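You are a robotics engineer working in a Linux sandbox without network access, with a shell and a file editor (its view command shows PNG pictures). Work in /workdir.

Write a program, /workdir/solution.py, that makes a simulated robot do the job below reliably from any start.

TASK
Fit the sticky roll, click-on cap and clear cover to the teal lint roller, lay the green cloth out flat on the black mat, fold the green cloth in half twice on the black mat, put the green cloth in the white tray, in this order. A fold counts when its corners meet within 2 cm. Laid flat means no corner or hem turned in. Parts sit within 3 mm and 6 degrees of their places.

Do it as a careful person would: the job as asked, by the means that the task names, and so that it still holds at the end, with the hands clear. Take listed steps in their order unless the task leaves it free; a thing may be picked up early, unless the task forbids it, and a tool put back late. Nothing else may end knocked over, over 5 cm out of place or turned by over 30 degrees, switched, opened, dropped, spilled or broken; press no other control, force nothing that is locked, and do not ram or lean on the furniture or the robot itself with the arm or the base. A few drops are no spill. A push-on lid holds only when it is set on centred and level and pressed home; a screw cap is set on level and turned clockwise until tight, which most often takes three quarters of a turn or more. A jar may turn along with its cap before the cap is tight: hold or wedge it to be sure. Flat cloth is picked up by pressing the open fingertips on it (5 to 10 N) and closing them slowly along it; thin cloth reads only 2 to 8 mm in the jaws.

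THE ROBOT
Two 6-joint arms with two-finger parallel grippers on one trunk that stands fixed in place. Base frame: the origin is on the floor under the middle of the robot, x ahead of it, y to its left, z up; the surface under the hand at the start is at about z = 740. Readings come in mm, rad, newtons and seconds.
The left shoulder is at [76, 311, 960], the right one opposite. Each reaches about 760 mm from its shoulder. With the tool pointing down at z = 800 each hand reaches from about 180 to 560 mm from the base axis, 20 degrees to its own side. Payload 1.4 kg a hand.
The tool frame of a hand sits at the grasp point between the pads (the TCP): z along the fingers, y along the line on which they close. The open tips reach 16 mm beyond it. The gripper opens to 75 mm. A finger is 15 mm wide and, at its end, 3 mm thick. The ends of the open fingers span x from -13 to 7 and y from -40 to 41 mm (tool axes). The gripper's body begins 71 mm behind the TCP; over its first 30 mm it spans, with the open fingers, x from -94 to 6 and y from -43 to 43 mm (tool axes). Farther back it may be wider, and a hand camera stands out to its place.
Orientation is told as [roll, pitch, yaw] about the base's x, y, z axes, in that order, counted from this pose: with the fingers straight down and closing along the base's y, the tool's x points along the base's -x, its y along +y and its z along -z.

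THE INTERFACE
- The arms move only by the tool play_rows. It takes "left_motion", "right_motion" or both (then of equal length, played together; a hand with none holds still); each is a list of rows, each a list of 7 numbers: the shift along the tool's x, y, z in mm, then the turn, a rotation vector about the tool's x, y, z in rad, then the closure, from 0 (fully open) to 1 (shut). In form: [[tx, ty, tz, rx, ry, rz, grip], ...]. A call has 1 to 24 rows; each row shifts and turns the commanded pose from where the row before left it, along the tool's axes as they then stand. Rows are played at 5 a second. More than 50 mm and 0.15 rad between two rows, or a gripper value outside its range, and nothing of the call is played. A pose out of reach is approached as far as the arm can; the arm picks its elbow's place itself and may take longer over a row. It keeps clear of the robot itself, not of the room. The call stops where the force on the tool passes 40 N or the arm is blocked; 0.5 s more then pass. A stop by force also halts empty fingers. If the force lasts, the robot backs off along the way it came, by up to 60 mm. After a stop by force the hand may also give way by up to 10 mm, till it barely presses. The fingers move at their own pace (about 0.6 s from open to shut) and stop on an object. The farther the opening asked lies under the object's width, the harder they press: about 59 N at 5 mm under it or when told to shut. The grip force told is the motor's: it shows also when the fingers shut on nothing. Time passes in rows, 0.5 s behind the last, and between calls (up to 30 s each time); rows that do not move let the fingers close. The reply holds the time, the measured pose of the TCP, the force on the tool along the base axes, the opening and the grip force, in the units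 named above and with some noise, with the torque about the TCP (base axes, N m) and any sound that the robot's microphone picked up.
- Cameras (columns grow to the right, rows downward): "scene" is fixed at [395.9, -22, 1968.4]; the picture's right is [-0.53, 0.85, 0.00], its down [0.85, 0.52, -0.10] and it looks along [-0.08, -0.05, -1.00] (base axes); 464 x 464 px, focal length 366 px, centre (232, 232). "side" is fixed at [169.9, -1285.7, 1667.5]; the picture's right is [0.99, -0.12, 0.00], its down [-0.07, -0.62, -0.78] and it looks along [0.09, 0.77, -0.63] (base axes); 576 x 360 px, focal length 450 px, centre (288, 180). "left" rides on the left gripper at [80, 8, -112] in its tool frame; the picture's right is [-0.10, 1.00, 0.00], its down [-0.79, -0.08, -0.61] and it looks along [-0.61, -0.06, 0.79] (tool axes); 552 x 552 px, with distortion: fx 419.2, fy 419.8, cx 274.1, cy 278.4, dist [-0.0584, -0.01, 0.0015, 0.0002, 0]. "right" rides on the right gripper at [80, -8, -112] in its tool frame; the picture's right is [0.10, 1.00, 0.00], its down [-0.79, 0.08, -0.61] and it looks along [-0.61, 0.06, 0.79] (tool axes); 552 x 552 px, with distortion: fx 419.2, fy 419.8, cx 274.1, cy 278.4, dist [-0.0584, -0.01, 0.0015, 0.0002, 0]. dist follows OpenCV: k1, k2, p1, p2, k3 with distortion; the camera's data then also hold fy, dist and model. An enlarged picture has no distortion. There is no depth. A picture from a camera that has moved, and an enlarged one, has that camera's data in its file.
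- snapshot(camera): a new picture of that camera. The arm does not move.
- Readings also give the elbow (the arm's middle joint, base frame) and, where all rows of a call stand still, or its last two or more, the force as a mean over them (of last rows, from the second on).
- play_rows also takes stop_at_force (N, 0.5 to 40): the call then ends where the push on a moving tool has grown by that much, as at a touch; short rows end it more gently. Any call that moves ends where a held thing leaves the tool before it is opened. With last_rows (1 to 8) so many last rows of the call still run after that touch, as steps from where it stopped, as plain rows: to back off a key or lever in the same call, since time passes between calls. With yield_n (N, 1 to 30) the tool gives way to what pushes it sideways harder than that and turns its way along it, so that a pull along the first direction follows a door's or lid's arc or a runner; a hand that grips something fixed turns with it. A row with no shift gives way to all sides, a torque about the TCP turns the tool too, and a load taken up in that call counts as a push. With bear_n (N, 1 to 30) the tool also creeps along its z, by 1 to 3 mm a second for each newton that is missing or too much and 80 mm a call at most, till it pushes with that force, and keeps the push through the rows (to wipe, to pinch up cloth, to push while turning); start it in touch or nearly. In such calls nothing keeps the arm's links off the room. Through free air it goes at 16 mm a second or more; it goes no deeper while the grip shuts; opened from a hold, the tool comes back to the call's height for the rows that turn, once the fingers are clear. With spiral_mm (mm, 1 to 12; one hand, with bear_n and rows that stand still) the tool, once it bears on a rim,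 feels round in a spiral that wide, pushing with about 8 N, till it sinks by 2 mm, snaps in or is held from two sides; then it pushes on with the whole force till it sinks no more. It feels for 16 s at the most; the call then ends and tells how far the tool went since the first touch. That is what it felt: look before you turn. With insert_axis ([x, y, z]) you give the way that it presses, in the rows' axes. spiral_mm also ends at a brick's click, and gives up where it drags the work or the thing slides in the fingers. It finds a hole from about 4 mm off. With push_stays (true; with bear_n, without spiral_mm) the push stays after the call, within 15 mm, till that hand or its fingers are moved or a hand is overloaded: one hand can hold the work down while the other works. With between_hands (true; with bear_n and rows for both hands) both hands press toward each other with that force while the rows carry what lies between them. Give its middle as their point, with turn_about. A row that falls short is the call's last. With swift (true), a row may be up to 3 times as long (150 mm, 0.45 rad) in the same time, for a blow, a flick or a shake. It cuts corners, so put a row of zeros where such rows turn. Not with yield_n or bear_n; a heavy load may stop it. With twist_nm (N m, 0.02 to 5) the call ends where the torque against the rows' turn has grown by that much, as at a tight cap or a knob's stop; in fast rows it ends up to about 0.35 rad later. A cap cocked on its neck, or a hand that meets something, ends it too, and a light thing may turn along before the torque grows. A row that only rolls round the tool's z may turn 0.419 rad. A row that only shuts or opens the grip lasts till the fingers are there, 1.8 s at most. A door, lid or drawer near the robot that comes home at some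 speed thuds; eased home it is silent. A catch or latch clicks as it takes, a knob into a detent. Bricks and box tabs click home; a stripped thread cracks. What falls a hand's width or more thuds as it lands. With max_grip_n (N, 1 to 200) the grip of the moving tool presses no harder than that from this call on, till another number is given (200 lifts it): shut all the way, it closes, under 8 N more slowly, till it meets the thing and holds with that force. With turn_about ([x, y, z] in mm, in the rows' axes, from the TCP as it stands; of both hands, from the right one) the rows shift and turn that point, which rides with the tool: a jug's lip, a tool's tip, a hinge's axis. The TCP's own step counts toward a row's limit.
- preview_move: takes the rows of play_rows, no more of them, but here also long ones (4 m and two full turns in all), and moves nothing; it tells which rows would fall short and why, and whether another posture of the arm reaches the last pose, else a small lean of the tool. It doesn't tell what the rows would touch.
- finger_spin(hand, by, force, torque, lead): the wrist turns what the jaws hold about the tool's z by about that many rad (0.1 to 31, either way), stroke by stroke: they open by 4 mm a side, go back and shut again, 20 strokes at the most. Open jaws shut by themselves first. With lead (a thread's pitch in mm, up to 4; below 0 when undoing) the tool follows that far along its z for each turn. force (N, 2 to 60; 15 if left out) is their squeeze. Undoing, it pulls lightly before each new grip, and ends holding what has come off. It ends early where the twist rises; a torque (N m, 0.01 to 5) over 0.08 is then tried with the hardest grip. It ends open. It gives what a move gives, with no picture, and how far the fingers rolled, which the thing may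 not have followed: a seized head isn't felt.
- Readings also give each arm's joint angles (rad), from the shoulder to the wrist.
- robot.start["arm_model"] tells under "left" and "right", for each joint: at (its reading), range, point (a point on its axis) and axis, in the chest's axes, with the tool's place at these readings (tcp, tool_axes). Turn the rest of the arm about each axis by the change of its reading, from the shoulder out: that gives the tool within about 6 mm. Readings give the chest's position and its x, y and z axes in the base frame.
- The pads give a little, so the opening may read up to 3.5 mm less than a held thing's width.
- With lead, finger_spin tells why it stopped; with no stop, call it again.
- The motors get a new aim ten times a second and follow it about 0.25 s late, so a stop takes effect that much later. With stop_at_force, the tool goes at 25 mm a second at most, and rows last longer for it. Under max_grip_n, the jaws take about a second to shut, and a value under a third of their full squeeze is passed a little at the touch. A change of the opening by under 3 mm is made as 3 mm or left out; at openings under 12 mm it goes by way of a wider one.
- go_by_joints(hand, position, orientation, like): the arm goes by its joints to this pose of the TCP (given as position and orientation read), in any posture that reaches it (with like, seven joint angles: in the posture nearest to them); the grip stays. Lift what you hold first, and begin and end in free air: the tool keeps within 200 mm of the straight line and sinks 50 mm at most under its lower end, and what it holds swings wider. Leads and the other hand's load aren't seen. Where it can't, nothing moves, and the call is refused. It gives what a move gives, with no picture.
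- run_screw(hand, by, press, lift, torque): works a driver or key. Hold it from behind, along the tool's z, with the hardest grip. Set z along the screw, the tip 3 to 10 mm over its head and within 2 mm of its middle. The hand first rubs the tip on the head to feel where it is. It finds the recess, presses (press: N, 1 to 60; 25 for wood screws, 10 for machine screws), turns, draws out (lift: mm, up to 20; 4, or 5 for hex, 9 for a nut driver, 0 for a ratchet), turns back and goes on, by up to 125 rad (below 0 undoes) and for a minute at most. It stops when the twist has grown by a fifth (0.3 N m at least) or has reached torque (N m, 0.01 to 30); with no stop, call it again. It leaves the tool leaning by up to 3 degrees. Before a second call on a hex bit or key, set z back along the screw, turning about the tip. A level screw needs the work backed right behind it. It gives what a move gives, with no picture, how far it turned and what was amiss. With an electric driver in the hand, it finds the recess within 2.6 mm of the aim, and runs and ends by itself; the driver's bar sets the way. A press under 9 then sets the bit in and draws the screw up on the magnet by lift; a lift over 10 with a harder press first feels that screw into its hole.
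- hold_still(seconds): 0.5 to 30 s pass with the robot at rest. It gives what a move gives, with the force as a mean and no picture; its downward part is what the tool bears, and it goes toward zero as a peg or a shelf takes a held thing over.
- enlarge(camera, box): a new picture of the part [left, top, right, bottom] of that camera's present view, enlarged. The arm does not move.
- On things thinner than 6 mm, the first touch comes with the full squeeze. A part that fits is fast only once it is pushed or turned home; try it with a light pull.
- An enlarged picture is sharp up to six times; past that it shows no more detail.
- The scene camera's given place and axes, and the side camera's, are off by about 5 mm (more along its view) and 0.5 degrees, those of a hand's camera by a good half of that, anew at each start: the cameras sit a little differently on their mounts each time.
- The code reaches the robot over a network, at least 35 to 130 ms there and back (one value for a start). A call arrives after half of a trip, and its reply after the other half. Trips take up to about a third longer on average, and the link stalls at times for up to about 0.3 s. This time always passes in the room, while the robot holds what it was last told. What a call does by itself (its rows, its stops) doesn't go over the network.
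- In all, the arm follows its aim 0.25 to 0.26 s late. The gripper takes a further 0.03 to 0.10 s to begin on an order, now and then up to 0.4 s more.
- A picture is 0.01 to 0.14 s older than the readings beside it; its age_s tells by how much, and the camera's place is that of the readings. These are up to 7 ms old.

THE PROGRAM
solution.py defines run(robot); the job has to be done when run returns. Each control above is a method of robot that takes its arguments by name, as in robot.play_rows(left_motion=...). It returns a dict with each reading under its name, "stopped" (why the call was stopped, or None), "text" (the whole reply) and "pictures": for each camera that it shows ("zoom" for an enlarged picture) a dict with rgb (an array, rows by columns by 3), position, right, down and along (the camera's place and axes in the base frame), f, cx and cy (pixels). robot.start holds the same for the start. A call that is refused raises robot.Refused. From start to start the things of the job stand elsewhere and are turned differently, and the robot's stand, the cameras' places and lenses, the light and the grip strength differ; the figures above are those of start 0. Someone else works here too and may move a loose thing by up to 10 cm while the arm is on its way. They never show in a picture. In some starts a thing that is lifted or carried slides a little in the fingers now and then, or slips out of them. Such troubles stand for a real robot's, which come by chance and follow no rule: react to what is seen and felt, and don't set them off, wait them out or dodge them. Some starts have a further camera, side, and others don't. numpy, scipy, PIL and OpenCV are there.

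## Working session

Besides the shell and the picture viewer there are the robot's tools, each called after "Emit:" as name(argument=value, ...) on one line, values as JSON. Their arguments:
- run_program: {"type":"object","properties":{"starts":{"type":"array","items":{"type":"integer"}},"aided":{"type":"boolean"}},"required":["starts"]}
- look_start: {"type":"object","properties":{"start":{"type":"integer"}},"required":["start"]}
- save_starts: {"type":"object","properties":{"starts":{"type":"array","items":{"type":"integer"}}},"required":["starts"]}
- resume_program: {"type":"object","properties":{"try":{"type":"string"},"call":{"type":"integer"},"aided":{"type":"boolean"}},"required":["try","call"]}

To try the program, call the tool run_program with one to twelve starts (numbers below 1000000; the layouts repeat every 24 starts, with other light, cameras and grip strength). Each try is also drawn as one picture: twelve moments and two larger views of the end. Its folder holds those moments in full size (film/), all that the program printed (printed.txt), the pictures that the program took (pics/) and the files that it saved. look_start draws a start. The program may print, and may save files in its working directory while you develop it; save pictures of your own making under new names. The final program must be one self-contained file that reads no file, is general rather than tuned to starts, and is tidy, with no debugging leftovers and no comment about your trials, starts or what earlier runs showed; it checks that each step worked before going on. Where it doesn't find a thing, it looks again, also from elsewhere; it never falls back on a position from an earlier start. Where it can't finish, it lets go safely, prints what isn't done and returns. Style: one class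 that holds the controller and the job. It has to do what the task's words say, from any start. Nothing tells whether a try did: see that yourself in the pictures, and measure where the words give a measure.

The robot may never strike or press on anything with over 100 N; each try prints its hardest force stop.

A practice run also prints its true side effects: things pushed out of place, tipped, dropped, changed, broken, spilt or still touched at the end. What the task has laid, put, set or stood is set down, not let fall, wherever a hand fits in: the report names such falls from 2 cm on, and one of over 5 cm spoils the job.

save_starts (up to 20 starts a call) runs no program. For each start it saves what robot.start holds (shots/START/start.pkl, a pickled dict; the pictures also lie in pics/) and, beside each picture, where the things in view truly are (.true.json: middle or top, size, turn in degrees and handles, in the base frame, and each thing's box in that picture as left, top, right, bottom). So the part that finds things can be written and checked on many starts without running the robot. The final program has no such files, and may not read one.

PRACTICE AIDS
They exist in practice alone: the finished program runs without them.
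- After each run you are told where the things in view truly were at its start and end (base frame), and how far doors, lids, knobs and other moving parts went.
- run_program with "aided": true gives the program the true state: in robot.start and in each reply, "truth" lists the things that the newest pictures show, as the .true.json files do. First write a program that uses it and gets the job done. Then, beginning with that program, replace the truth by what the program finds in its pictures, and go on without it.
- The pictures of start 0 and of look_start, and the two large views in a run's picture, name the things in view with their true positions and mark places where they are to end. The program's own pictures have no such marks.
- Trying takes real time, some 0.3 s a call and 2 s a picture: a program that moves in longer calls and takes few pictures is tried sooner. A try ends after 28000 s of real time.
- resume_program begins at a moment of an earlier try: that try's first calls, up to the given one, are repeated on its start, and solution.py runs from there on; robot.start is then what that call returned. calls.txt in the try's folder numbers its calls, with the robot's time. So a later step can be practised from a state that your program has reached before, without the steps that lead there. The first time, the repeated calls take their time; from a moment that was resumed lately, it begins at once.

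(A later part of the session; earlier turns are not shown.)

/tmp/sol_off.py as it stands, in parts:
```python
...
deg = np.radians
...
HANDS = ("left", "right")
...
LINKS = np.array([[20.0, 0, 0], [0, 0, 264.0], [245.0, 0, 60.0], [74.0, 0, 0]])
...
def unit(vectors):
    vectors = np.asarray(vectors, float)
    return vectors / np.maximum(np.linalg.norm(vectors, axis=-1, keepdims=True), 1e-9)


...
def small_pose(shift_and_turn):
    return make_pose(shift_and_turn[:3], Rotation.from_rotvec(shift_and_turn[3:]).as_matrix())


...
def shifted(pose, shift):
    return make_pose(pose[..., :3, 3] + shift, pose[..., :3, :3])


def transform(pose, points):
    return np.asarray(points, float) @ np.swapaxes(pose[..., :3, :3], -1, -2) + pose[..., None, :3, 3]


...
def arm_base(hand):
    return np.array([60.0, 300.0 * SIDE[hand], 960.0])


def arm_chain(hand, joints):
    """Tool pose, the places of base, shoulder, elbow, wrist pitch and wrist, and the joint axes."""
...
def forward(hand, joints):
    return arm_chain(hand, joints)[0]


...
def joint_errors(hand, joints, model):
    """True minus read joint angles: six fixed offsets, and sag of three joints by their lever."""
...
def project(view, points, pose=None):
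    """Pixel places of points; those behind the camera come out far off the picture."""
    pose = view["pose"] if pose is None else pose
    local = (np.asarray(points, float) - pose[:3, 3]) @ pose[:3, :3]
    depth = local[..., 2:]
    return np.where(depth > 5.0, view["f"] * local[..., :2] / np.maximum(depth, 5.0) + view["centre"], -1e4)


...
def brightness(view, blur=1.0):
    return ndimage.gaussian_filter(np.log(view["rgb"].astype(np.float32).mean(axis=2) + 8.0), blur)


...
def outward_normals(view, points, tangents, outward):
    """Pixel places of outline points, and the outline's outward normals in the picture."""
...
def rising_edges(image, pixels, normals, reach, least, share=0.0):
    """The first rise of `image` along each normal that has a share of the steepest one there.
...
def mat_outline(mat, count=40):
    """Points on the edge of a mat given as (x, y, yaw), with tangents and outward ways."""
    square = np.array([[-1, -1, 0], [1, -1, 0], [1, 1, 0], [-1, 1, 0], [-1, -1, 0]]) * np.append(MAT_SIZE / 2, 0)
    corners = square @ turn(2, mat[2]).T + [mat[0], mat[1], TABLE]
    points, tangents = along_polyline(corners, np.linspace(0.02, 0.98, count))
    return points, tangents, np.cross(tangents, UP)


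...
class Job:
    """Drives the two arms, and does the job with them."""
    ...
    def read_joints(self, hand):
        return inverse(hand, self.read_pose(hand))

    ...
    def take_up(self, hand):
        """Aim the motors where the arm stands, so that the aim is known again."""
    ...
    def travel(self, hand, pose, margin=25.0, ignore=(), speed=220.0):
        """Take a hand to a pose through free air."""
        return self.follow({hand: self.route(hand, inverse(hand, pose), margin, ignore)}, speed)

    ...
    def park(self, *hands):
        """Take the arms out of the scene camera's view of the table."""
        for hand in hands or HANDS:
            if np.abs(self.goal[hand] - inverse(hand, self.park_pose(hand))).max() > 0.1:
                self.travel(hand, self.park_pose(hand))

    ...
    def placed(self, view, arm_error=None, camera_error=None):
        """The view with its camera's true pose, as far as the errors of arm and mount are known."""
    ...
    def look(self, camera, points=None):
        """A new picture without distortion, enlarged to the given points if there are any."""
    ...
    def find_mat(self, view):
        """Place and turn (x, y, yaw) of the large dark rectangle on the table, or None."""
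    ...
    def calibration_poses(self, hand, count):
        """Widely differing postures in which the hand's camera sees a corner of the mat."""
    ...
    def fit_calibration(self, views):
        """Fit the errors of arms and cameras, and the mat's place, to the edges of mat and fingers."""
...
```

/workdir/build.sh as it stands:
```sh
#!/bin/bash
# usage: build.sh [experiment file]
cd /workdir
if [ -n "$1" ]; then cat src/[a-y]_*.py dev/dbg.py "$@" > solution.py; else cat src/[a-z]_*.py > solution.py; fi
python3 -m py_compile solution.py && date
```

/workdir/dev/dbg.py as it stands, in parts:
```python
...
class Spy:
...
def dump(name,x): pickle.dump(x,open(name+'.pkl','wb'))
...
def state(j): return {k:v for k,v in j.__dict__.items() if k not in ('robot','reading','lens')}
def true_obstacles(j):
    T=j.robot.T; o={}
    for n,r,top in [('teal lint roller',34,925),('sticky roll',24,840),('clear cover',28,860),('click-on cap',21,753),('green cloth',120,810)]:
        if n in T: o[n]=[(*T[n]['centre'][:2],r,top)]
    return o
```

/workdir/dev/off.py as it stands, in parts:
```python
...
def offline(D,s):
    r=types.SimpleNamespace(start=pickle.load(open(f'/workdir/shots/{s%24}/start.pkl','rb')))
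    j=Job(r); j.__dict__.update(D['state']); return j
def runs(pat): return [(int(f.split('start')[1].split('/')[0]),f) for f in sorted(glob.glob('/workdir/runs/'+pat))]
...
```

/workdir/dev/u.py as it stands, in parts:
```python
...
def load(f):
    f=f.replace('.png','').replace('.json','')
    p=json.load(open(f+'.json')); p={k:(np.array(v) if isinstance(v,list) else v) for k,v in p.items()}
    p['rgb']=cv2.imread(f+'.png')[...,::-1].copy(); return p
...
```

```bash
cd /workdir && cat dev/dbg.py dev/exp_data.py dev/off.py dev/cal1.py dev/u.py
```

```text
# ---- development only
import pickle, time, traceback
np.set_printoptions(precision=1, suppress=True, linewidth=200)
class Spy:
    def __init__(s, robot): s.r=robot; s.start=robot.start; s.Refused=robot.Refused; s.n=0; s.truth=robot.start.get('truth'); s.T={t['name']:t for t in s.truth or []}
    def __getattr__(s, name):
        def call(**k):
            s.n+=1
            try: r=getattr(s.r,name)(**k)
            except s.Refused as e: print(f'  #{s.n} {name} REFUSED',e); raise
            for t in r.get('truth') or []: s.T[t['name']]=t
            odd=[l for l in r['text'].split('\n') if not l.startswith(('left_','right_','chest','time','taken','left joints allow','right joints allow')) and 'f, cx and cy' not in l]
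            if odd: print(f'  #{s.n} {name} t={r.get("time")}:',' | '.join(odd)[:330])
            return r
        return call
def dump(name,x): pickle.dump(x,open(name+'.pkl','wb'))
def slim(v): return {k:x for k,x in v.items()}
def state(j): return {k:v for k,v in j.__dict__.items() if k not in ('robot','reading','lens')}
def true_obstacles(j):
    T=j.robot.T; o={}
    for n,r,top in [('teal lint roller',34,925),('sticky roll',24,840),('clear cover',28,860),('click-on cap',21,753),('green cloth',120,810)]:
        if n in T: o[n]=[(*T[n]['centre'][:2],r,top)]
    return o
def run(robot):
    j=Job(Spy(robot)); D={}
    j.obstacles={'all':[(550,0,900,935)]}
    for h in HANDS: j.take_up(h)
    j.park()
    v=j.look('scene'); D['scene']=v; j.mat=j.find_mat(v); print('mat',j.mat,j.robot.T['black mat']['top'])
    y=j.mat[1]+245
    D['tiles']=[j.look('scene',[[x0,y0,740],[x0+330,y0,740],[x0,y0+330,740],[x0+330,y0+330,740]]) for x0 in (j.mat[0]-250,j.mat[0]+20) for y0 in (y-40,)]
    D['zone']=j.look('scene',[[x,yy,z] for x in (j.mat[0]-130,j.mat[0]+380) for yy in (y-40,y+400) for z in (740,930)])
    j.obstacles=true_obstacles(j)
    t=time.process_time(); D['cal']=j.calibrate(); print('cal time',time.process_time()-t,'mat',j.mat*[1,1,57.3],j.reading['time'])
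    for h in HANDS: print(h,np.degrees(j.arm_error[h]),j.camera_error[h]*[1,1,1,57,57,57])
    print(j.camera_error['scene']*[1,1,1,57,57,57])
    D['close']={}
    T=j.robot.T
    for n in ['teal lint roller','sticky roll','clear cover','click-on cap']:
        D['close'][n+' scene']=j.look('scene',np.array(T[n]['centre'])+np.array([[45,45,0],[-45,-45,0],[45,-45,0],[-45,45,0],[0,0,100],[0,0,-100]]))
    for n in ['teal lint roller','sticky roll','clear cover','click-on cap']:
        c=np.array(T[n]['centre']); b=c-arm_base('left'); a=np.arctan2(b[1],b[0]); top=T[n]['foot_top_z'][1]
        C=[tool_pose([c[0],c[1],top]-tool_pose([0,0,0],a+deg(dy),deg(t))[:3,2]*d,a+deg(dy),deg(t)) for d in (60,100,150,200,250) for t in (20,35,50) for dy in (0,-30,30)]
        q=inverse('left',np.array(C)); ok=np.where((j.joint_room(q)>0.05)&(j.clearance('left',q)>25))[0]
        if not len(ok): print('no view',n); continue
        j.travel('left',C[ok[0]]); e0=j.pose('left')[:3,3]-C[ok[0]][:3,3]; n0=j.robot.n; j.settle('left',0.7); print(n,ok[0],e0,j.pose('left')[:3,3]-C[ok[0]][:3,3],j.robot.n-n0)
        D['close'][n]=j.look('left')
    j.park()
    for h in HANDS:
      for p,t in [([j.mat[0]-60,j.mat[1]+100],15),([j.mat[0]+60,j.mat[1]+150*SIDE[h]],30)]:
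        b=np.array(p)-arm_base(h)[:2]; P=tool_pose([*p,790],np.arctan2(b[1],b[0]),deg(t))
        if j.joint_room(inverse(h,P))<0: continue
        j.set_grip(h,0); j.travel(h,P); j.glide(h,shifted(P,[0,0,-30]),speed=60); j.glide(h,shifted(P,[0,0,-44]),speed=40)
        tip=transform(j.pose(h),[[3,0,16],[-3,0,15],[-11,0,9]])
        print('touch',h,t,tip[:,2].min(),j.force(h)); j.glide(h,P)
      j.set_grip(h,75); j.park(h)
    D['state']=state(j); D['truth']=T; dump('data',D)
import sys,glob,pickle,types,time
from u import tile,save
src=''.join(open(f).read() for f in sorted(glob.glob('/workdir/src/[a-y]_*.py')))
open('/tmp/sol_off.py','w').write(src); exec(compile(src,'/tmp/sol_off.py','exec'))
np.set_printoptions(precision=2,suppress=True,linewidth=200)
def offline(D,s):
    r=types.SimpleNamespace(start=pickle.load(open(f'/workdir/shots/{s%24}/start.pkl','rb')))
    j=Job(r); j.__dict__.update(D['state']); return j
def runs(pat): return [(int(f.split('start')[1].split('/')[0]),f) for f in sorted(glob.glob('/workdir/runs/'+pat))]
def mark(im,px,c,r=1,k=1):
    for q in np.reshape(px,(-1,2)):
        if np.isfinite(q).all() and abs(q).max()<5000: cv2.circle(im,(int(q[0]*k),int(q[1]*k)),r,c,-1)
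from off import *
for s,f in runs('008_*/data.pkl'):
    D=pickle.load(open(f,'rb')); j=offline(D,s)
    j.mat=j.find_mat(D['scene']); fr=j.fit_calibration(D['cal']); print(np.array(fr),j.mat)
    ims=[]
    for v in D['cal']:
        v=j.placed(v); im=v['rgb'].copy(); im[v['mask']>0]//=2; mark(im,project(v,mat_outline(j.mat)[0]),(255,0,0),2); ims.append(cv2.resize(im,(300,300),interpolation=cv2.INTER_AREA))
tile('dev/t.png',ims,6)
import json, numpy as np, cv2, glob
np.set_printoptions(precision=2,suppress=True,linewidth=170)
def load(f):
    f=f.replace('.png','').replace('.json','')
    p=json.load(open(f+'.json')); p={k:(np.array(v) if isinstance(v,list) else v) for k,v in p.items()}
    p['rgb']=cv2.imread(f+'.png')[...,::-1].copy(); return p
def proj(p,X):
    X=np.asarray(X,float)-p['position']
    z=X@p['along']; x=X@p['right']/z; y=X@p['down']/z
    if 'dist' in p:
        k1,k2,p1,p2,k3=p['dist']; r2=x*x+y*y; d=1+k1*r2+k2*r2*r2
        x,y=x*d+2*p1*x*y+p2*(r2+2*x*x),y*d+p1*(r2+2*y*y)+2*p2*x*y
    return np.stack([p['cx']+p['f']*x,p['cy']+p.get('fy',p['f'])*y],-1)
def dots(im,uv,c=(255,0,0)):
    for u,v in uv:
        if 0<=u<im.shape[1] and 0<=v<im.shape[0]: im[int(v),int(u)]=c
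def save(f,im): cv2.imwrite(f,np.ascontiguousarray(im[...,::-1]))
def tile(f,ims,cols):
    H=max(i.shape[0] for i in ims);W=max(i.shape[1] for i in ims); rows=(len(ims)+cols-1)//cols
    M=np.zeros((rows*H,cols*W,3),np.uint8)
    for k,i in enumerate(ims):
        if i.ndim==2: i=np.dstack([i]*3)
        r,c=divmod(k,cols); M[r*H:r*H+i.shape[0],c*W:c*W+i.shape[1]]=i
    save(f,M)
def truth(s):
    T={}
    for f in glob.glob(f'/workdir/shots/{s}/pics/*.true.json'):
        for t in json.load(open(f))['things']: T[t['name']]=t
    return T
def rect(c,sx,sy,z,n=300):
    t=np.linspace(-1,1,n); o=np.ones(n)
    P=np.vstack([np.c_[t,o],np.c_[t,-o],np.c_[o,t],np.c_[-o,t]])*[sx/2,sy/2]+c[:2]
    return np.c_[P,np.full(len(P),z)]
def circ(c,r,z,n=120):
    a=np.linspace(0,2*np.pi,n); return np.c_[c[0]+r*np.cos(a),c[1]+r*np.sin(a),np.full(n,z)]
```

```bash
cd /workdir && cat dev/fit1.py | head -80; cat runs/008_start0/printed.txt | tail -30; cat runs/008_start1/printed.txt | tail -30
```

```text
from u import *
from kin import *
import sys
from scipy.optimize import least_squares
from scipy.ndimage import map_coordinates, gaussian_filter
def pose(r,h): return np.array(r[h+'_position']),Rot.from_euler('xyz',r[h+'_orientation']).as_matrix()@DOWN
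def gmask(pic,p,R,w):
    m=np.zeros(pic['rgb'].shape[:2],np.uint8)
    for s in [-1,1]:
        X=np.array([[6,s*w,17],[6,s*(w+4),17],[-13,s*w,10],[6,s*w,-70],[6,s*(w+26),-55],[6,s*(w+26),-75],[-94,s*w,-58]])
        cv2.fillConvexPoly(m,cv2.convexHull(proj(pic,p+X@R.T).astype(np.int32)),1)
    m[392:]=1
    return cv2.dilate(m,np.ones((15,15),np.uint8))>0
def withpose(pic,c,A):
    q=dict(pic); q['position']=c; q['right'],q['down'],q['along']=A.T; return q
def axes(pic): return Rot.from_matrix(np.c_[pic['right'],pic['down'],pic['along']]).as_matrix()
def vis(pic,X,m):
    Y=(X-pic['position'])@axes(pic); ok=(Y[:,2]>50)&(np.hypot(Y[:,0],Y[:,1])<1.05*Y[:,2])
    uv=proj(pic,X); ok&=(uv>4).all(1)&(uv<547).all(1)
    ok[ok]&=~m[uv[ok,1].astype(int),uv[ok,0].astype(int)]
    return uv,ok
def run(name,s,h):
    L=pickle.load(open(f'runs/{name}/log.pkl','rb')); T=truth(s); c=np.array(T['black mat']['top'])
    K=Kin(L['start']['arm_model'][h],np.array(L['start']['chest position']))
    n=60; X=rect(c,440,490,740,n); N=np.repeat([[0,1,0],[0,-1,0],[1,0,0],[-1,0,0.]],n,0); Tn=np.cross(N,[0,0,1.])
    V=[]
    for i,e in enumerate(L['log']):
        if e['tag']=='pic' and e['h']==h:
            r=L['log'][i-1]['r']; pic=e['r']['pictures'][h]; p,R=pose(r,h)
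            q=np.array(r[h+'_joint angles']); 
            qc,_=K.ik(*e['cmd'],q)
            g=gaussian_filter(np.log(pic['rgb'].astype(float).mean(2)+8),1.0)
            V.append(dict(pic=pic,q=q,qc=qc,p=p,R=R,m=gmask(pic,p,R,r[h+'_gripper_width']/2),g=g))
    mt=np.mean([v['R'].T@(v['pic']['position']-v['p']) for v in V],0); mR=Rot.from_matrix([v['R'].T@axes(v['pic']) for v in V]).mean().as_matrix()
    for v in V:
        A=axes(v['pic']); v['R']=A@mR.T; v['p']=v['pic']['position']-v['R']@mt
        v['q']=K.ik(v['p'],v['R'],v['q'])[0]
    def find(v,pic,rad):
        uv,ok=vis(pic,X,v['m'])
        t=proj(pic,X+Tn)-uv; t/=np.linalg.norm(t,axis=1)[:,None]; nn=np.c_[-t[:,1],t[:,0]]; nn*=np.sign(((proj(pic,X+N)-uv)*nn).sum(1))[:,None]
        I=np.where(ok)[0]; d=np.arange(-rad,rad+.1,.5)
        S=uv[I,None]+d[None,:,None]*nn[I,None]
        P=map_coordinates(v['g'],[S[...,1]-.5,S[...,0]-.5],order=1,mode='nearest'); G=P[:,4:]-P[:,:-4]
        bad=map_coordinates(v['m'].astype(np.uint8),[S[...,1],S[...,0]],order=0,cval=1)[:,2:-2]>0; G[bad]=0
        first=(G>0.25).argmax(1); W=np.arange(G.shape[1])[None]; k=np.where((W>=first[:,None])&(W<first[:,None]+8),G,0).argmax(1); a=np.arange(len(I)); good=(G[a,k]>0.25)&(k>0)&(k<G.shape[1]-1); k=np.clip(k,1,G.shape[1]-2)
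        sub=0.5*(G[a,k-1]-G[a,k+1])/(G[a,k-1]-2*G[a,k]+G[a,k+1]-1e-9)
        off=d[k+2]+.5*np.clip(sub,-1,1)
        v['obs']=(I[good],(uv[I]+off[:,None]*nn[I])[good],nn[I][good])
    def grav(v):
        p,R,P,A=K.fk(v['q'],True)
        ms=[(0.5*(P[1]+P[2]),1.2,1),(0.5*(P[2]+P[3]),1.0,2),(P[4],0.45,3),(P[5],0.4,4),(p+R@[-40,0,-90],0.7,5)]
        return np.array([sum(np.cross((x-P[j])/1000,[0,0,-9.81*m])@A[j] for x,m,k in ms if k>=j) for j in range(6)])
    for v in V: v['tau']=grav(v)
    def cam(x,v,model):
        q=v['q'].copy(); q[K.J]+=x[:6]
        if model>=1: q[K.J]+=x[12:18]*v['tau']
        if model>=2: q[K.J]+=x[18:24]*np.tanh(v['tau']/0.03)
        if model>=3: q[K.J]+=x[24:30]*np.sign((v['qc']-v['q'])[K.J])
        p,R=K.fk(q); return withpose(v['pic'],p+R@(mt+x[6:9]),R@rv(x[9:12])@mR),p,R
    def res(x,model):
        o=[]
        for v in V:
            I,uv,nn=v['obs']; o.append(((proj(cam(x,v,model)[0],X[I])-uv)*nn).sum(1))
        return np.concatenate(o+[x[:6]/0.1,x[6:9]/3,x[9:12]/0.005,x[12:]/0.1])
    x=np.zeros(30)
    for model,rad in [(0,50),(0,20),(1,12),(2,12),(2,8),(0,0),(1,0),(2,0),(3,0)]:
        if rad:
            for v in V: find(v,cam(x,v,model)[0],rad)
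        if model<1: x[12:]=0
        x=least_squares(res,x,args=(model,),loss='soft_l1',x_scale='jac',max_nfev=12).x
        r=res(x,model)[:-30]
        if not rad: print(model,len(r),'med %.2f p90 %.2f'%(np.median(abs(r)),np.percentile(abs(r),90)),'off',np.degrees(x[:6]),'mnt',x[6:9],np.degrees(x[9:12]),'\n   ',np.degrees(x[12:18]),np.degrees(x[18:24]),np.degrees(x[24:]))
    E=np.array([np.r_[cam(x,v,3)[1]-v['p'],np.degrees(Rot.from_matrix(cam(x,v,3)[2]@v['R'].T).as_rotvec())] for v in V]); print('tcp err',E.mean(0),E.std(0))
    print('lag',np.degrees(np.percentile([abs(v['qc']-v['q'])[K.J] for v in V],[25,50,75,95],axis=0)))
    pickle.dump((V,x),open(f'dev/fit_{name}_{h}.pkl','wb'))
if __name__=='__main__':
  for name,s in [('006_start3',3),('006_start22',22)]:
    for h in ['right','left']: print(name,h); run(name,s,h)
mat [ 483.  -199.5    0. ] [475.0, -205.0, 740.0]
cal time 10.026505632 mat [ 460.2 -204.4   -0.2] 81.8
left [ 0.3 -0.6  1.   1.8 -0.9  3.8  0.6 -0.5  1.2] [-1.1  0.9  2.4 -0.4  0.   0.1]
right [ 1.   0.3 -0.3  2.3 -3.2  5.7 -0.2  2.1  0.1] [-1.3  1.5 -4.8 -0.6  0.2 -0.1]
[ 3.4 -5.  -1.2  0.8  0.2  0.1]
teal lint roller 0 [-1.1  0.3 -2. ] [-0.   0.1  0.3] 2
sticky roll 4 [ 1.1 -1.4  0.4] [ 0.2 -1.3  2.7] 5
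clear cover 0 [ 0.5 -3.2  1.9] [-0.2  0.3 -1.3] 5
click-on cap 4 [-0.7 -0.4  1.1] [ 1.4 -0.1  2.8] 5
touch left 15 741.5687064831309 [-2.   2.3  6.2]
touch left 30 739.9438386236302 [-5.5  3.1  5.6]
touch right 15 737.7839488428501 [-0.7 -1.1  7.6]
touch right 30 738.8159169704879 [-3.5  0.6  8.7]
mat [472.4 -66.2   0. ] [475.0, -55.0, 740.0]
cal time 8.749025315 mat [472.7 -39.9   1.9] 82.8
left [ 2.3 -0.8  0.1  1.4 -0.2  0.5  0.5  2.1 -0.2] [ 0.4  1.2 -1.1 -0.6  0.1  0.1]
right [ 2.8 -0.8  0.6 -2.3 -2.9  4.9  0.5 -0.1  1.8] [-1.6 -2.7 -1.8 -0.2 -0.2  0.1]
[22.5 -0.1 -9.1 -0.3  0.  -1.7]
teal lint roller 0 [ 1.   0.3 -2.1] [-0.1 -0.3 -0.8] 5
sticky roll 0 [-4.9  4.7 -3.9] [-1.8  1.  -1.9] 5
clear cover 25 [ 1.1  0.7 -0.2] [ 0.3 -0.3 -1.3] 5
click-on cap 31 [-0.8  0.7 -1.2] [-1.5 -0.  -0.7] 5
touch left 15 738.0393670034678 [-0.6  2.3  7.5]
touch left 30 736.8988526800928 [-3.3  0.8  5. ]
touch right 15 739.1128170053626 [-2.7 -2.6  6.6]
touch right 30 738.9837635461599 [-1.9 -0.3  6.7]
```

```bash
cd /workdir && cat > dev/cal2.py <<'EOF'
from off import *
def gtorque(hand,q):
    pose,pl,ax=arm_chain(hand,q)
    ms=[((pl[1]+pl[2])/2,1.2,1),((pl[2]+pl[3])/2,1.0,2),(pl[4],0.45,3),(pl[4]+pose[:3,2]*30,0.4,4),(transform(pose,[[-40,0,-90]])[0],0.7,5)]
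    P=pl[[0,1,2,3,4,4]]
    return np.array([sum(np.cross((x-P[j])/1000,[0,0,-9.81*m])@ax[j] for x,m,k in ms if k>=j) for j in range(6)])
for s,f in runs('008_*/data.pkl'):
    D=pickle.load(open(f,'rb')); j=offline(D,s)
    print(j.robot.start['chest position'],j.robot.start['chest axes'])
    true=np.r_[D['truth']['black mat']['top'][:2],0]
    for h in HANDS:
        V=[]
        for v in D['cal']:
            if v['camera']!=h: continue
            v=j.placed(v); g=np.where(v['mask']>0,np.nan,brightness(v)); px,n=outward_normals(v,*mat_outline(j.mat)); pl,fo=rising_edges(g,px,n,6,0.25)
            V.append((v,pl[fo],n[fo],fo,gtorque(h,v['joints'])))
        X=mat_outline(true)[0]
        def res(x,m):
            o=[]
            for i,(v,pl,n,fo,tau) in enumerate(V):
                q=v['joints']+x[:6]
                if m==1: q=v['joints']+joint_errors(h,v['joints'],np.r_[x[:6],x[12:15]])
                if m==2: q=q+x[12:18]*tau
                if m==3: q=q+x[12:18]*tau+x[18:24]*np.tanh(tau/0.03)
                P=forward(h,q)
                if m==4: P=shifted(forward(h,q+x[12:18]*tau),x[24:27]*100)
                P=P@j.given_mount[h]@small_pose(x[6:12])
                o.append(np.sum((project(v,X[fo],P)-pl)*n,axis=1))
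            return np.concatenate(o+[x[:6]/0.1,x[6:9]/3,x[9:12]/0.005,x[12:]/0.1])
        for m in range(5):
            x=optimize.least_squares(res,np.zeros(27),args=(m,),loss='soft_l1',x_scale='jac').x; r=res(x,m)[:-27]
            print(s,h,m,len(r),'med %.2f p90 %.2f'%(np.median(abs(r)),np.percentile(abs(r),90)),np.degrees(x[:6]),x[6:9],np.degrees(x[9:12]),np.degrees(x[12:18]),np.degrees(x[18:24]) if m==3 else x[24:27]*100 if m==4 else '')
EOF
python3 dev/cal2.py
```

```text
[0.1, -0.2, 960.1] [[1.0, -0.0004, 0.0], [0.0004, 1.0, 0.0], [0.0, 0.0, 1.0]]
0 left 0 399 med 0.80 p90 3.07 [ 1.18  1.   -0.34  1.41 -1.39  3.95] [ 4.21  6.34 -1.48] [ 0.28 -0.4  -0.38] [0. 0. 0. 0. 0. 0.] 
0 left 1 399 med 0.70 p90 3.39 [ 0.99  2.31 -1.85  2.61 -0.99  3.96] [ 4.94  3.17 -5.11] [-0.06 -0.48 -0.47] [-0.69 -0.36  2.    0.    0.    0.  ] 
0 left 2 399 med 0.65 p90 3.35 [ 0.86  1.63 -1.48  1.61 -0.82  3.83] [ 4.64  4.63 -3.28] [-0.02 -0.42 -0.41] [-0.   -0.03  0.1   0.2  -1.05 -5.97] 
0 left 3 399 med 0.68 p90 2.70 [ 0.9   0.27 -0.38  0.45 -0.98  3.57] [ 2.71  7.03 -2.35] [ 0.3  -0.26 -0.24] [-0.    0.01  0.26 -0.18 -2.97 -0.08] [ 0.    0.27 -0.38  0.25  0.43 -0.79]
0 left 4 399 med 0.21 p90 0.63 [ 0.66 -1.3   0.46  3.54 -0.94  4.1 ] [ 0.16  3.72 -2.42] [-0.25 -0.14 -0.09] [ -0.     0.07  -0.15   0.    -0.17 -31.19] [ 13.71  -4.08 -10.66]
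0 right 0 362 med 1.39 p90 10.03 [ 0.99 -0.09 -1.87  4.87 -2.55  4.73] [-10.89 -10.79  18.98] [-0.89  0.43  0.74] [0. 0. 0. 0. 0. 0.] 
0 right 1 362 med 1.97 p90 7.67 [ 1.09  1.97 -3.43  5.06 -2.83  5.22] [ -8.67 -16.46  24.9 ] [-1.97  0.07  0.15] [-1.46  2.12 -5.69  0.    0.    0.  ] 
0 right 2 362 med 1.56 p90 6.69 [ 0.68  5.49 -2.51  4.38 -2.72  4.86] [-1.02 -4.42 18.68] [-0.98 -1.1  -0.23] [ -0.    -0.23  -0.19  -1.36  -2.81 204.07] 
0 right 3 362 med 1.11 p90 5.64 [ 0.14  6.19 -0.95  6.39 -2.01  4.09] [ 5.02 -9.57 21.36] [-0.93 -1.58 -0.76] [-0.   -0.22 -0.78  0.68  3.59  0.19] [ 0.   -0.43 -0.95 -0.58 -1.3   4.62]
0 right 4 362 med 0.17 p90 0.56 [ 1.26 -1.12 -0.25  3.48 -3.21  5.58] [  1.08   6.08 -10.22] [-0.36 -0.13 -0.12] [ 0.    0.05  0.15 -0.18 -1.08 -5.65] [ 15.94  -2.29 -11.65]
[0.0, 0.0, 960.0] [[1.0, -0.0004, 0.0], [0.0004, 1.0, 0.0], [0.0, 0.0, 1.0]]
1 left 0 438 med 1.27 p90 3.88 [ 1.16  1.83 -3.15  3.65 -0.25  0.97] [ 0.74 -6.5   6.16] [-0.79  0.04  0.01] [0. 0. 0. 0. 0. 0.] 
1 left 1 438 med 1.09 p90 4.08 [ 0.97  2.68 -2.1   3.43 -0.12  0.88] [ 1.25 -8.42  8.62] [-1.1   0.   -0.03] [-0.57 -1.9   4.38  0.    0.    0.  ] 
1 left 2 438 med 0.78 p90 3.95 [ 0.61  3.06 -1.69 -0.41  0.1   0.81] [ 6.25  7.14 -3.66] [-0.26 -0.24 -0.3 ] [  0.    -0.09   0.36   0.54  -4.4  -47.75] 
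1 left 3 438 med 0.67 p90 3.45 [ 0.08  1.39 -0.38 -1.06  0.43  0.22] [ 7.44  6.89 -2.22] [-0.56 -0.2  -0.27] [-0.   -0.06  0.26 -1.37 -8.61 -0.25] [-0.    1.39 -0.38  0.99  0.9  -1.17]
1 left 4 438 med 0.32 p90 0.99 [ 0.31 -1.51 -2.36  1.75 -0.03  0.54] [-1.97  3.87 -9.82] [-0.58  0.31  0.3 ] [-0.    0.06  0.84 -0.79 -0.68 16.15] [15.85 -3.14 -5.47]
1 right 0 395 med 1.51 p90 4.34 [ 1.05  0.26  0.55 -2.19 -3.03  4.71] [ 0.06 -3.5  -4.35] [-0.52 -0.21 -0.13] [0. 0. 0. 0. 0. 0.] 
1 right 1 395 med 0.43 p90 3.42 [ 0.89 -3.77  4.37 -4.18 -2.88  5.03] [-1.27 -5.44  0.56] [-0.64  0.08  0.11] [ 1.77 -0.99  3.61  0.    0.    0.  ] 
1 right 2 395 med 0.37 p90 2.12 [ 0.78 -4.45  4.48 -5.6  -2.82  4.53] [-4.63  0.06 -3.58] [-0.15  0.45  0.64] [  0.     0.19   0.17   0.38  -0.56 -56.11] 
1 right 3 395 med 0.34 p90 1.63 [ 0.51 -1.34  5.66 -7.19 -2.43  4.14] [-3.85  5.56 -3.84] [0.25 0.42 0.53] [-0.    0.15 -1.18 -0.12 -3.47 -0.07] [ 0.   -1.34  5.66  1.33  0.22 -0.85]
1 right 4 395 med 0.22 p90 0.73 [ 0.8  -0.78 -1.01  0.14 -2.82  4.84] [-2.97 -2.02 -9.  ] [-0.24 -0.14 -0.03] [-0.    0.03 -0.15  0.36  0.48 -7.14] [ -7.05  -0.22 -11.44]
```

```bash
cd /workdir && cat > dev/exp_cal2.py <<'EOF'
def run(robot):
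    j=Job(Spy(robot)); D={}
    j.obstacles={'all':[(550,0,900,935)]}
    for h in HANDS: j.take_up(h)
    j.park()
    v=j.look('scene'); D['scene']=v; j.mat=j.find_mat(v)
    j.obstacles=true_obstacles(j)
    V=[j.look("scene", mat_outline(j.mat)[0] * [1.05, 1.05, 1])]
    for h in HANDS:
        for pose in j.calibration_poses(h,45):
            j.travel(h,pose,margin=45.0)
            v=j.look(h); v['aim']=j.aim[h].copy(); v['read']=j.read_joints(h); v['reading']={k:x for k,x in j.reading.items() if k!='pictures'}; V.append(v)
        j.park(h)
    D['cal']=V; D['state']=state(j); D['truth']=j.robot.T; dump('data',D)
EOF
./build.sh dev/exp_cal2.py
```

```text
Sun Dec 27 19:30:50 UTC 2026
```

Emit:
run_program(starts=[0,1], aided=true)

```text
start 0: the program ran to its end; ended at 229 s after 189 calls; force stops 0; side effects: none; picture: runs/009_start0/film.png
truly, at the start (base frame, mm): teal lint roller middle [488.0, 79.0, 832.0], turned -100.0 degrees; sticky roll middle [644.0, 99.0, 790.0], turned -118.0 degrees; clear cover middle [478.0, 184.0, 800.0], turned -87.0 degrees; click-on cap middle [652.0, 204.0, 746.0], turned 73.0 degrees; green cloth middle [329.0, 167.0, 762.0], its own corners [[237.0, 199.0, 747.0], [329.0, 122.0, 741.0], [275.0, 91.0, 776.0], [427.0, 289.0, 746.0]], 23% lying open; black mat top [475.0, -205.0, 740.0], turned -90.0 degrees; cloth tray top [385.0, -585.0, 744.0], turned -90.0 degrees
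truly, at the end (base frame, mm): teal lint roller middle [488.0, 79.0, 832.0], turned -100.0 degrees; sticky roll middle [644.0, 99.0, 790.0], turned -118.0 degrees; clear cover middle [478.0, 184.0, 800.0], turned -87.0 degrees; click-on cap middle [652.0, 204.0, 746.0], turned 73.0 degrees; green cloth middle [329.0, 167.0, 762.0], its own corners [[237.0, 199.0, 747.0], [329.0, 122.0, 741.0], [275.0, 91.0, 776.0], [427.0, 289.0, 746.0]], 23% lying open; black mat top [475.0, -205.0, 740.0], turned -90.0 degrees; cloth tray top [385.0, -585.0, 744.0], turned -90.0 degrees; white tray middle [385.0, -585.0, 752.0], turned -90.0 degrees

start 1: the program ran to its end; ended at 212 s after 189 calls; force stops 0; side effects: none; picture: runs/009_start1/film.png
truly, at the start (base frame, mm): teal lint roller middle [517.0, 256.0, 832.0], turned -90.0 degrees; sticky roll middle [554.0, 386.0, 790.0], turned -176.0 degrees; clear cover middle [763.0, 245.0, 800.0], turned -118.0 degrees; click-on cap middle [592.0, 293.0, 746.0], turned 97.0 degrees; green cloth middle [345.0, 325.0, 762.0], its own corners [[265.0, 375.0, 749.0], [332.0, 283.0, 741.0], [306.0, 234.0, 775.0], [436.0, 426.0, 742.0]], 23% lying open; black mat top [475.0, -55.0, 740.0], turned -90.0 degrees; cloth tray top [385.0, -435.0, 744.0], turned -90.0 degrees
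truly, at the end (base frame, mm): teal lint roller middle [517.0, 256.0, 832.0], turned -90.0 degrees; sticky roll middle [554.0, 386.0, 790.0], turned -176.0 degrees; clear cover middle [763.0, 245.0, 800.0], turned -118.0 degrees; click-on cap middle [592.0, 293.0, 746.0], turned 97.0 degrees; green cloth middle [345.0, 325.0, 762.0], its own corners [[265.0, 375.0, 749.0], [332.0, 283.0, 741.0], [306.0, 234.0, 775.0], [436.0, 426.0, 742.0]], 23% lying open; black mat top [475.0, -55.0, 740.0], turned -90.0 degrees; cloth tray top [385.0, -435.0, 744.0], turned -90.0 degrees
  #138 play_rows t=160.0: right hand out of reach, approached as far as the arm can: row 2 (row 2: the arm would meet the robot's body; short by 5.0 mm and 0.052 rad)
  #170 play_rows t=199.7: right hand out of reach, approached as far as the arm can: row 7 (row 7: the arm would meet the robot's body; short by 29.0 mm and 0.122 rad)
  #172 play_rows t=201.6: right hand out of reach, approached as far as the arm can: row 1 (row 1: the arm would meet the robot's body; short by 19.0 mm and 0.035 rad)
  #174 play_rows t=203.3: right hand out of reach, approached as far as the arm can: row 4 (row 4: the arm can't take that pose from this posture; short by 40.0 mm and 0.087 rad)
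  #176 play_rows t=204.3: right hand out of reach, approached as far as the arm can: row 1 (row 1: the arm can't take that pose from this posture; short by 6.0 mm and 0.052 rad)
  #178 play_rows t=205.6: right hand out of reach, approached as far as the arm can: row 3 (row 3: the arm can't take that pose from this posture; short by 21.0 mm and 0.122 rad)
  #180 play_rows t=206.5: right hand out of reach, approached as far as the arm can: row 1 (row 1: the arm can't take that pose from this posture; short by 23.0 mm and 0.035 rad)
  #182 play_rows t=207.4: right hand out of reach, approached as far as the arm can: row 1 (row 1: the arm can't take that pose from this posture; short by 12.0 mm and 0.017 rad)
  #184 play_rows t=208.8: right hand out of reach, approached as far as the arm can: row 4 (row 4: the arm would meet the robot's body; short by 15.0 mm and 0.035 rad)
  #186 play_rows t=209.8: right hand out of reach, approached as far as the arm can: row 1 (row 1: the arm would meet the robot's body; short by 6.0 mm and 0.07 rad)
  #188 play_rows t=211.3: right hand out of reach, approached as far as the arm can: row 4 (row 4: the arm would meet the robot's body; short by 19.0 mm and 0.035 rad)
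  #189 play_rows t=212.2: right hand out of reach, approached as far as the arm can: row 1 (row 1: the arm would meet the robot's body; short by 42.0 mm and 0.105 rad)
```

```bash
cd /workdir && cat > dev/cal3.py <<'EOF'
from off import *
def gtorque(hand,q):
    pose,pl,ax=arm_chain(hand,q)
    ms=[((pl[1]+pl[2])/2,1.2,1),((pl[2]+pl[3])/2,1.0,2),(pl[4],0.45,3),(pl[4]+pose[:3,2]*30,0.4,4),(transform(pose,[[-40,0,-90]])[0],0.7,5)]
    P=pl[[0,1,2,3,4,4]]
    return np.array([sum(np.cross((x-P[j])/1000,[0,0,-9.81*m])@ax[j] for x,m,k in ms if k>=j) for j in range(6)])
OUT={}
for s,f in runs('009_*/data.pkl'):
    D=pickle.load(open(f,'rb')); j=offline(D,s)
    for h in HANDS:
        print(s,h,'lag',np.degrees(np.abs([v['aim']-v['read'] for v in D['cal'] if v['camera']==h]).max(1)).round(1))
    fr=j.fit_calibration(D['cal']); print(np.array(fr),j.mat*[1,1,57.3])
    true=np.r_[D['truth']['black mat']['top'][:2],0]
    for h in HANDS:
        V=[]
        for v in D['cal']:
            if v['camera']!=h: continue
            v=j.placed(v); g=np.where(v['mask']>0,np.nan,brightness(v)); px,n=outward_normals(v,*mat_outline(j.mat)); pl,fo=rising_edges(g,px,n,12,0.25)
            w={k:x for k,x in v.items() if k not in('rgb','mask')}
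            V.append((w,pl[fo],n[fo],fo,gtorque(h,v['joints'])))
        OUT[s,h]=(V,true,j.given_mount[h])
pickle.dump(OUT,open('dev/cal3.pkl','wb'))
EOF
python3 dev/cal3.py
```

```text
0 left lag [0.5 0.8 0.9 1.2 0.6 0.7 0.7 0.7 0.7 0.6 1.  0.6 0.7 0.8 0.9 0.6 0.9 0.6 0.6 0.8 0.7 0.4 1.3 0.8 0.7 0.5 1.  1.  0.9 1.  0.8 0.8 0.7 0.6 0.6 0.6 0.6 1.  1.  0.9 1.1 0.7 0.6 1.1 0.3]
0 right lag [0.6 0.8 1.  1.3 0.6 1.  0.9 0.8 0.8 0.5 0.6 0.5 1.8 0.3 1.2 0.8 1.1 1.2 0.6 0.7 0.3 0.5 1.1 1.5 0.6 1.1 2.  1.5 1.6 1.2 0.7 0.8 0.8 1.1 0.6 0.9 0.8 0.6 0.8 0.8 1.3 0.4 0.9 0.8 1.7]
[1.   1.   0.98 1.   1.   1.   1.   1.   1.   0.92 1.   1.   1.   1.   1.   1.   0.97 1.   1.   0.51 0.29 1.   1.   1.   1.   1.   0.89 1.   0.82 1.   1.   1.   1.   1.   0.93 1.   0.99 1.   1.
 0.96 0.94 0.99 1.   0.97 1.   1.   1.   1.   1.   0.95 0.98 1.   1.   1.   1.   1.   1.   1.   1.   0.78 1.   1.   1.   1.   0.8  0.81 0.97 0.86 1.   1.   0.98 1.   0.96 1.   1.   1.   1.   1.
 1.   0.97 0.83 1.   1.   1.   1.   0.85 1.   1.   1.   1.   1.   0.97 1.  ] [ 460.1  -207.67   -0.49]
1 left lag [0.8 0.7 0.4 0.7 0.6 0.7 0.8 0.7 0.7 0.9 0.8 1.1 0.7 1.  0.9 0.8 1.  0.7 0.6 0.6 0.5 0.9 0.6 0.6 0.6 0.9 0.7 1.1 0.7 1.  0.7 1.1 1.9 0.7 1.2 0.8 0.8 0.5 0.6 0.7 0.6 0.6 0.8 1.1 1.2]
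1 right lag [ 0.6  0.5  0.8  0.6  1.   1.2  0.9  1.3  0.8  1.8  1.   0.7  0.9  1.1  1.   0.9  0.8  0.5  0.7  0.7 40.  23.4 19.3 17.1 21.4 24.7 19.9 21.2 28.1 21.9 19.9 19.9 22.2 18.1 19.6 18.1 15.3 49.8 48.9
 46.3 61.9 60.6 81.2 50.4 59.4]
[1.   1.   1.   1.   1.   0.6  1.   0.93 1.   1.   1.   1.   0.98 1.   1.   0.22 0.98 0.48 0.98 1.   0.94 1.   1.   1.   1.   1.   1.   1.   1.   1.   1.   1.   0.85 0.67 0.62 0.73 0.49 0.86 1.
 1.   1.   0.98 1.   1.   1.   1.   1.   1.   0.   0.63 1.   1.   1.   1.   1.   1.   0.85 1.   1.   1.   0.89 1.   1.   1.   1.   1.   0.92 1.   0.86 0.81 1.   1.   0.83 0.29 0.56 1.   1.   0.58
 1.   1.   1.   1.   0.   0.   0.   0.   1.   0.81 0.59 0.   0.   1.   0.94] [471.15 -41.99   1.68]
```

```bash
cd /workdir && cat > dev/cal4.py <<'EOF'
from off import *
OUT=pickle.load(open('dev/cal3.pkl','rb'))
names=dict(off=(6,deg(4)),mt=(3,3.),mr=(3,deg(.4)),flex=(6,0.02),gplay=(6,deg(.5)),mplay=(6,deg(.5)),base=(3,30.),baser=(2,deg(2)),gain=(6,0.05),links=(4,10.),tool=(3,20.),toolr=(3,deg(3)),sin=(6,0.05),cos=(6,0.05))
import sol_dummy if False else None
EOF
cat > dev/cal4.py <<'EOF'
from off import *
OUT=pickle.load(open('dev/cal3.pkl','rb'))
names=dict(off=(6,deg(4)),mt=(3,3.),mr=(3,deg(.4)),flex=(6,0.02),gplay=(6,deg(.5)),mplay=(6,deg(.5)),base=(3,30.),baser=(2,deg(2)),gain=(6,0.05),links=(4,10.),tool=(3,20.),toolr=(3,deg(3)),sin=(6,0.05),cos=(6,0.05))
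def fit(key,use,show=True):
    V,true,mount=OUT[key]; h=key[1]
    if key==(1,'right'): V=V[:20]
    V=[v for v in V if v[3].sum()>10]
    X=mat_outline(true)[0]
    read=np.array([v[0]['read'] for v in V]); sg=np.tanh(np.array([v[0]['aim']-v[0]['read'] for v in V])/deg(.1)); tau=np.array([v[4] for v in V])
    idx=np.concatenate([np.full(v[3].sum(),i) for i,v in enumerate(V)]); PX=np.concatenate([X[v[3]] for v in V]); PL=np.concatenate([v[1] for v in V]); N=np.concatenate([v[2] for v in V]); f=V[0][0]['f']; c=V[0][0]['centre']
    def un(x):
        p={k:np.zeros(n) for k,(n,s) in names.items()}; i=0
        for k in use: n,s=names[k]; p[k]=x[i:i+n]*s; i+=n
        return p
    L0=LINKS.copy()
    def res(x):
        p=un(x); q=read+p['off']+p['flex']*tau+p['gplay']*np.tanh(tau/0.03)+p['mplay']*sg+p['gain']*(read-read.mean(0))+p['sin']*np.sin(read)+p['cos']*np.cos(read)
        LINKS[:]=L0+unit(L0)*p['links'][:,None]; P=forward(h,q); LINKS[:]=L0
        P=shifted(P,-arm_base(h)); P=shifted(small_pose(np.r_[0,0,0,p['baser'],0])@P,arm_base(h)+p['base'])
        P=P@small_pose(np.r_[p['tool'],p['toolr']])@mount@small_pose(np.r_[p['mt'],p['mr']]); P=P[idx]
        loc=np.einsum('ni,nij->nj',PX-P[:,:3,3],P[:,:3,:3])
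        return np.r_[np.sum((f*loc[:,:2]/loc[:,2:]+c-PL)*N,1),x]
    n=sum(names[k][0] for k in use)
    x=optimize.least_squares(res,np.zeros(n),loss='soft_l1',f_scale=.7).x; r=res(x)[:-n]; p=un(x)
    print(key,len(V),'+'.join(use),'med %.2f p90 %.2f'%(np.median(abs(r)),np.percentile(abs(r),90)))
    if show: print('    ',*[f"{k} {p[k] if k in('mt','base','links','tool') else p[k]*100 if k in ('gain',) else np.degrees(p[k])}" for k in use])
if __name__=='__main__':
  B=['off','mt','mr']
  for key in OUT:
    for extra in [[],['flex'],['flex','mplay'],['flex','mplay','gain'],['flex','mplay','links'],['flex','mplay','tool'],['flex','mplay','base'],['flex','mplay','base','baser'],['flex','mplay','base','gplay'],['flex','mplay','base','gain'],['flex','mplay','base','links']]:
        fit(key,B+extra,extra==['flex','mplay','base'])
EOF
python3 dev/cal4.py
```

```text
(0, 'left') 45 off+mt+mr med 1.50 p90 3.81
(0, 'left') 45 off+mt+mr+flex med 1.07 p90 3.18
(0, 'left') 45 off+mt+mr+flex+mplay med 0.88 p90 2.92
(0, 'left') 45 off+mt+mr+flex+mplay+gain med 0.71 p90 2.20
(0, 'left') 45 off+mt+mr+flex+mplay+links med 0.91 p90 2.94
(0, 'left') 45 off+mt+mr+flex+mplay+tool med 0.88 p90 2.92
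(0, 'left') 45 off+mt+mr+flex+mplay+base med 0.44 p90 1.54
     off [ 0.43 -0.62  0.68  2.52 -1.14  3.67] mt [-2.11  1.91  2.04] mr [-0.17  0.07  0.18] flex [ 0.    0.03 -0.16  0.58  0.1  -5.5 ] mplay [-0.17 -0.01 -0.01 -0.04 -0.05  0.04] base [10.9   1.17 -6.1 ]
(0, 'left') 45 off+mt+mr+flex+mplay+base+baser med 0.36 p90 0.98
(0, 'left') 45 off+mt+mr+flex+mplay+base+gplay med 0.45 p90 1.43
(0, 'left') 45 off+mt+mr+flex+mplay+base+gain med 0.45 p90 1.50
(0, 'left') 45 off+mt+mr+flex+mplay+base+links med 0.45 p90 1.53
(0, 'right') 45 off+mt+mr med 3.83 p90 10.56
(0, 'right') 45 off+mt+mr+flex med 3.44 p90 8.82
(0, 'right') 45 off+mt+mr+flex+mplay med 3.02 p90 8.35
(0, 'right') 45 off+mt+mr+flex+mplay+gain med 1.56 p90 4.56
(0, 'right') 45 off+mt+mr+flex+mplay+links med 2.42 p90 8.68
(0, 'right') 45 off+mt+mr+flex+mplay+tool med 3.01 p90 8.36
(0, 'right') 45 off+mt+mr+flex+mplay+base med 0.62 p90 1.63
     off [ 1.04 -0.89  0.59  2.76 -3.05  5.61] mt [ 0.25  3.39 -7.08] mr [-0.45 -0.24 -0.13] flex [ 0.    0.06  0.07  0.12 -0.32  2.44] mplay [-0.13 -0.02  0.02 -0.01 -0.07 -0.09] base [16.24 -0.7  -4.81]
(0, 'right') 45 off+mt+mr+flex+mplay+base+baser med 0.50 p90 1.42
(0, 'right') 45 off+mt+mr+flex+mplay+base+gplay med 0.56 p90 1.52
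(0, 'right') 45 off+mt+mr+flex+mplay+base+gain med 0.49 p90 1.46
(0, 'right') 45 off+mt+mr+flex+mplay+base+links med 0.54 p90 1.46
(1, 'left') 45 off+mt+mr med 1.95 p90 5.72
(1, 'left') 45 off+mt+mr+flex med 1.63 p90 5.36
(1, 'left') 45 off+mt+mr+flex+mplay med 1.18 p90 4.77
(1, 'left') 45 off+mt+mr+flex+mplay+gain med 0.90 p90 2.88
(1, 'left') 45 off+mt+mr+flex+mplay+links med 0.95 p90 4.01
(1, 'left') 45 off+mt+mr+flex+mplay+tool med 1.19 p90 4.77
(1, 'left') 45 off+mt+mr+flex+mplay+base med 0.53 p90 1.52
     off [ 0.22 -0.99  1.33  2.21 -0.    0.6 ] mt [ 0.1   0.95 -1.83] mr [-0.68  0.02  0.01] flex [-0.    0.05 -0.1   0.38 -0.01  1.15] mplay [-0.16 -0.12 -0.05 -0.05 -0.07 -0.06] base [13.89 -1.82 -4.3 ]
(1, 'left') 45 off+mt+mr+flex+mplay+base+baser med 0.29 p90 0.81
(1, 'left') 45 off+mt+mr+flex+mplay+base+gplay med 0.44 p90 1.49
(1, 'left') 45 off+mt+mr+flex+mplay+base+gain med 0.44 p90 1.36
(1, 'left') 45 off+mt+mr+flex+mplay+base+links med 0.46 p90 1.46
(1, 'right') 19 off+mt+mr med 1.32 p90 3.59
(1, 'right') 19 off+mt+mr+flex med 0.74 p90 2.39
(1, 'right') 19 off+mt+mr+flex+mplay med 0.62 p90 1.97
(1, 'right') 19 off+mt+mr+flex+mplay+gain med 0.32 p90 0.96
(1, 'right') 19 off+mt+mr+flex+mplay+links med 0.63 p90 1.73
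(1, 'right') 19 off+mt+mr+flex+mplay+tool med 0.62 p90 1.98
(1, 'right') 19 off+mt+mr+flex+mplay+base med 0.28 p90 0.73
     off [ 0.73 -2.27  1.4  -2.22 -3.    4.87] mt [-1.68 -2.71  0.89] mr [ 0.01 -0.02  0.08] flex [-0.    0.1  -0.05  0.56  0.72 -0.42] mplay [-0.15 -0.01 -0.01  0.02 -0.05 -0.04] base [-4.86  0.89 -4.26]
(1, 'right') 19 off+mt+mr+flex+mplay+base+baser med 0.24 p90 0.61
(1, 'right') 19 off+mt+mr+flex+mplay+base+gplay med 0.28 p90 0.64
(1, 'right') 19 off+mt+mr+flex+mplay+base+gain med 0.23 p90 0.63
(1, 'right') 19 off+mt+mr+flex+mplay+base+links med 0.25 p90 0.69
```

```bash
cd /workdir && cat > dev/cal5.py <<'EOF'
from cal4 import *
B=['off','mt','mr']
for key in OUT:
    fit(key,B+['flex','mplay','base','baser'])
    for e in ['gplay','gain','links','sin']: fit(key,B+['flex','mplay','base','baser',e],False)
    fit(key,B+['mplay','base','baser'],False)
EOF
python3 dev/cal5.py
```

```text
(0, 'left') 45 off+mt+mr+flex+mplay+base+baser med 0.36 p90 0.98
     off [ 0.55  0.72 -0.14  2.12 -1.2   3.74] mt [-1.15  1.12  3.93] mr [-0.22 -0.07  0.03] flex [-0.    0.03 -0.01  0.56  0.91  0.35] mplay [-0.16 -0.04 -0.03 -0.04 -0.04  0.02] base [ 6.36 -0.21 -5.88] baser [-0.07 -1.39]
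(0, 'left') 45 off+mt+mr+flex+mplay+base+baser+gplay med 0.33 p90 0.83
(0, 'left') 45 off+mt+mr+flex+mplay+base+baser+gain med 0.33 p90 0.99
(0, 'left') 45 off+mt+mr+flex+mplay+base+baser+links med 0.32 p90 0.89
(0, 'left') 45 off+mt+mr+flex+mplay+base+baser+sin med 0.34 p90 1.00
(0, 'left') 45 off+mt+mr+mplay+base+baser med 0.43 p90 1.16
(0, 'right') 45 off+mt+mr+flex+mplay+base+baser med 0.50 p90 1.42
     off [ 1.04  0.3   0.09  2.62 -3.05  5.61] mt [ 0.57  2.69 -3.67] mr [-0.17 -0.29 -0.18] flex [0.   0.05 0.08 0.42 0.71 0.07] mplay [-0.14 -0.04  0.01 -0.02 -0.06 -0.08] base [12.94 -1.64 -1.67] baser [ 0.24 -0.81]
(0, 'right') 45 off+mt+mr+flex+mplay+base+baser+gplay med 0.39 p90 1.12
(0, 'right') 45 off+mt+mr+flex+mplay+base+baser+gain med 0.45 p90 1.25
(0, 'right') 45 off+mt+mr+flex+mplay+base+baser+links med 0.44 p90 1.30
(0, 'right') 45 off+mt+mr+flex+mplay+base+baser+sin med 0.49 p90 1.33
(0, 'right') 45 off+mt+mr+mplay+base+baser med 0.64 p90 1.89
(1, 'left') 45 off+mt+mr+flex+mplay+base+baser med 0.29 p90 0.81
     off [0.14 0.21 0.36 2.41 0.   0.6 ] mt [0.55 1.32 1.28] mr [-0.27 -0.03 -0.04] flex [ 0.    0.04 -0.06  0.52  0.82  1.1 ] mplay [-0.17 -0.05  0.   -0.05 -0.06 -0.03] base [ 9.37 -0.27 -4.81] baser [-0.3  -1.06]
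(1, 'left') 45 off+mt+mr+flex+mplay+base+baser+gplay med 0.25 p90 0.65
(1, 'left') 45 off+mt+mr+flex+mplay+base+baser+gain med 0.31 p90 0.76
(1, 'left') 45 off+mt+mr+flex+mplay+base+baser+links med 0.30 p90 0.77
(1, 'left') 45 off+mt+mr+flex+mplay+base+baser+sin med 0.28 p90 0.76
(1, 'left') 45 off+mt+mr+mplay+base+baser med 0.42 p90 1.10
(1, 'right') 19 off+mt+mr+flex+mplay+base+baser med 0.24 p90 0.61
     off [ 0.68 -1.52  0.89 -2.33 -2.94  4.84] mt [-2.07 -2.48  1.97] mr [ 0.07 -0.03  0.08] flex [-0.    0.09  0.01  0.41  0.75 -0.17] mplay [-0.15 -0.01 -0.01  0.01 -0.06 -0.04] base [-6.87  1.46 -2.63] baser [ 0.01 -0.4 ]
(1, 'right') 19 off+mt+mr+flex+mplay+base+baser+gplay med 0.23 p90 0.56
(1, 'right') 19 off+mt+mr+flex+mplay+base+baser+gain med 0.23 p90 0.54
(1, 'right') 19 off+mt+mr+flex+mplay+base+baser+links med 0.23 p90 0.54
(1, 'right') 19 off+mt+mr+flex+mplay+base+baser+sin med 0.22 p90 0.57
(1, 'right') 19 off+mt+mr+mplay+base+baser med 0.38 p90 1.45
```

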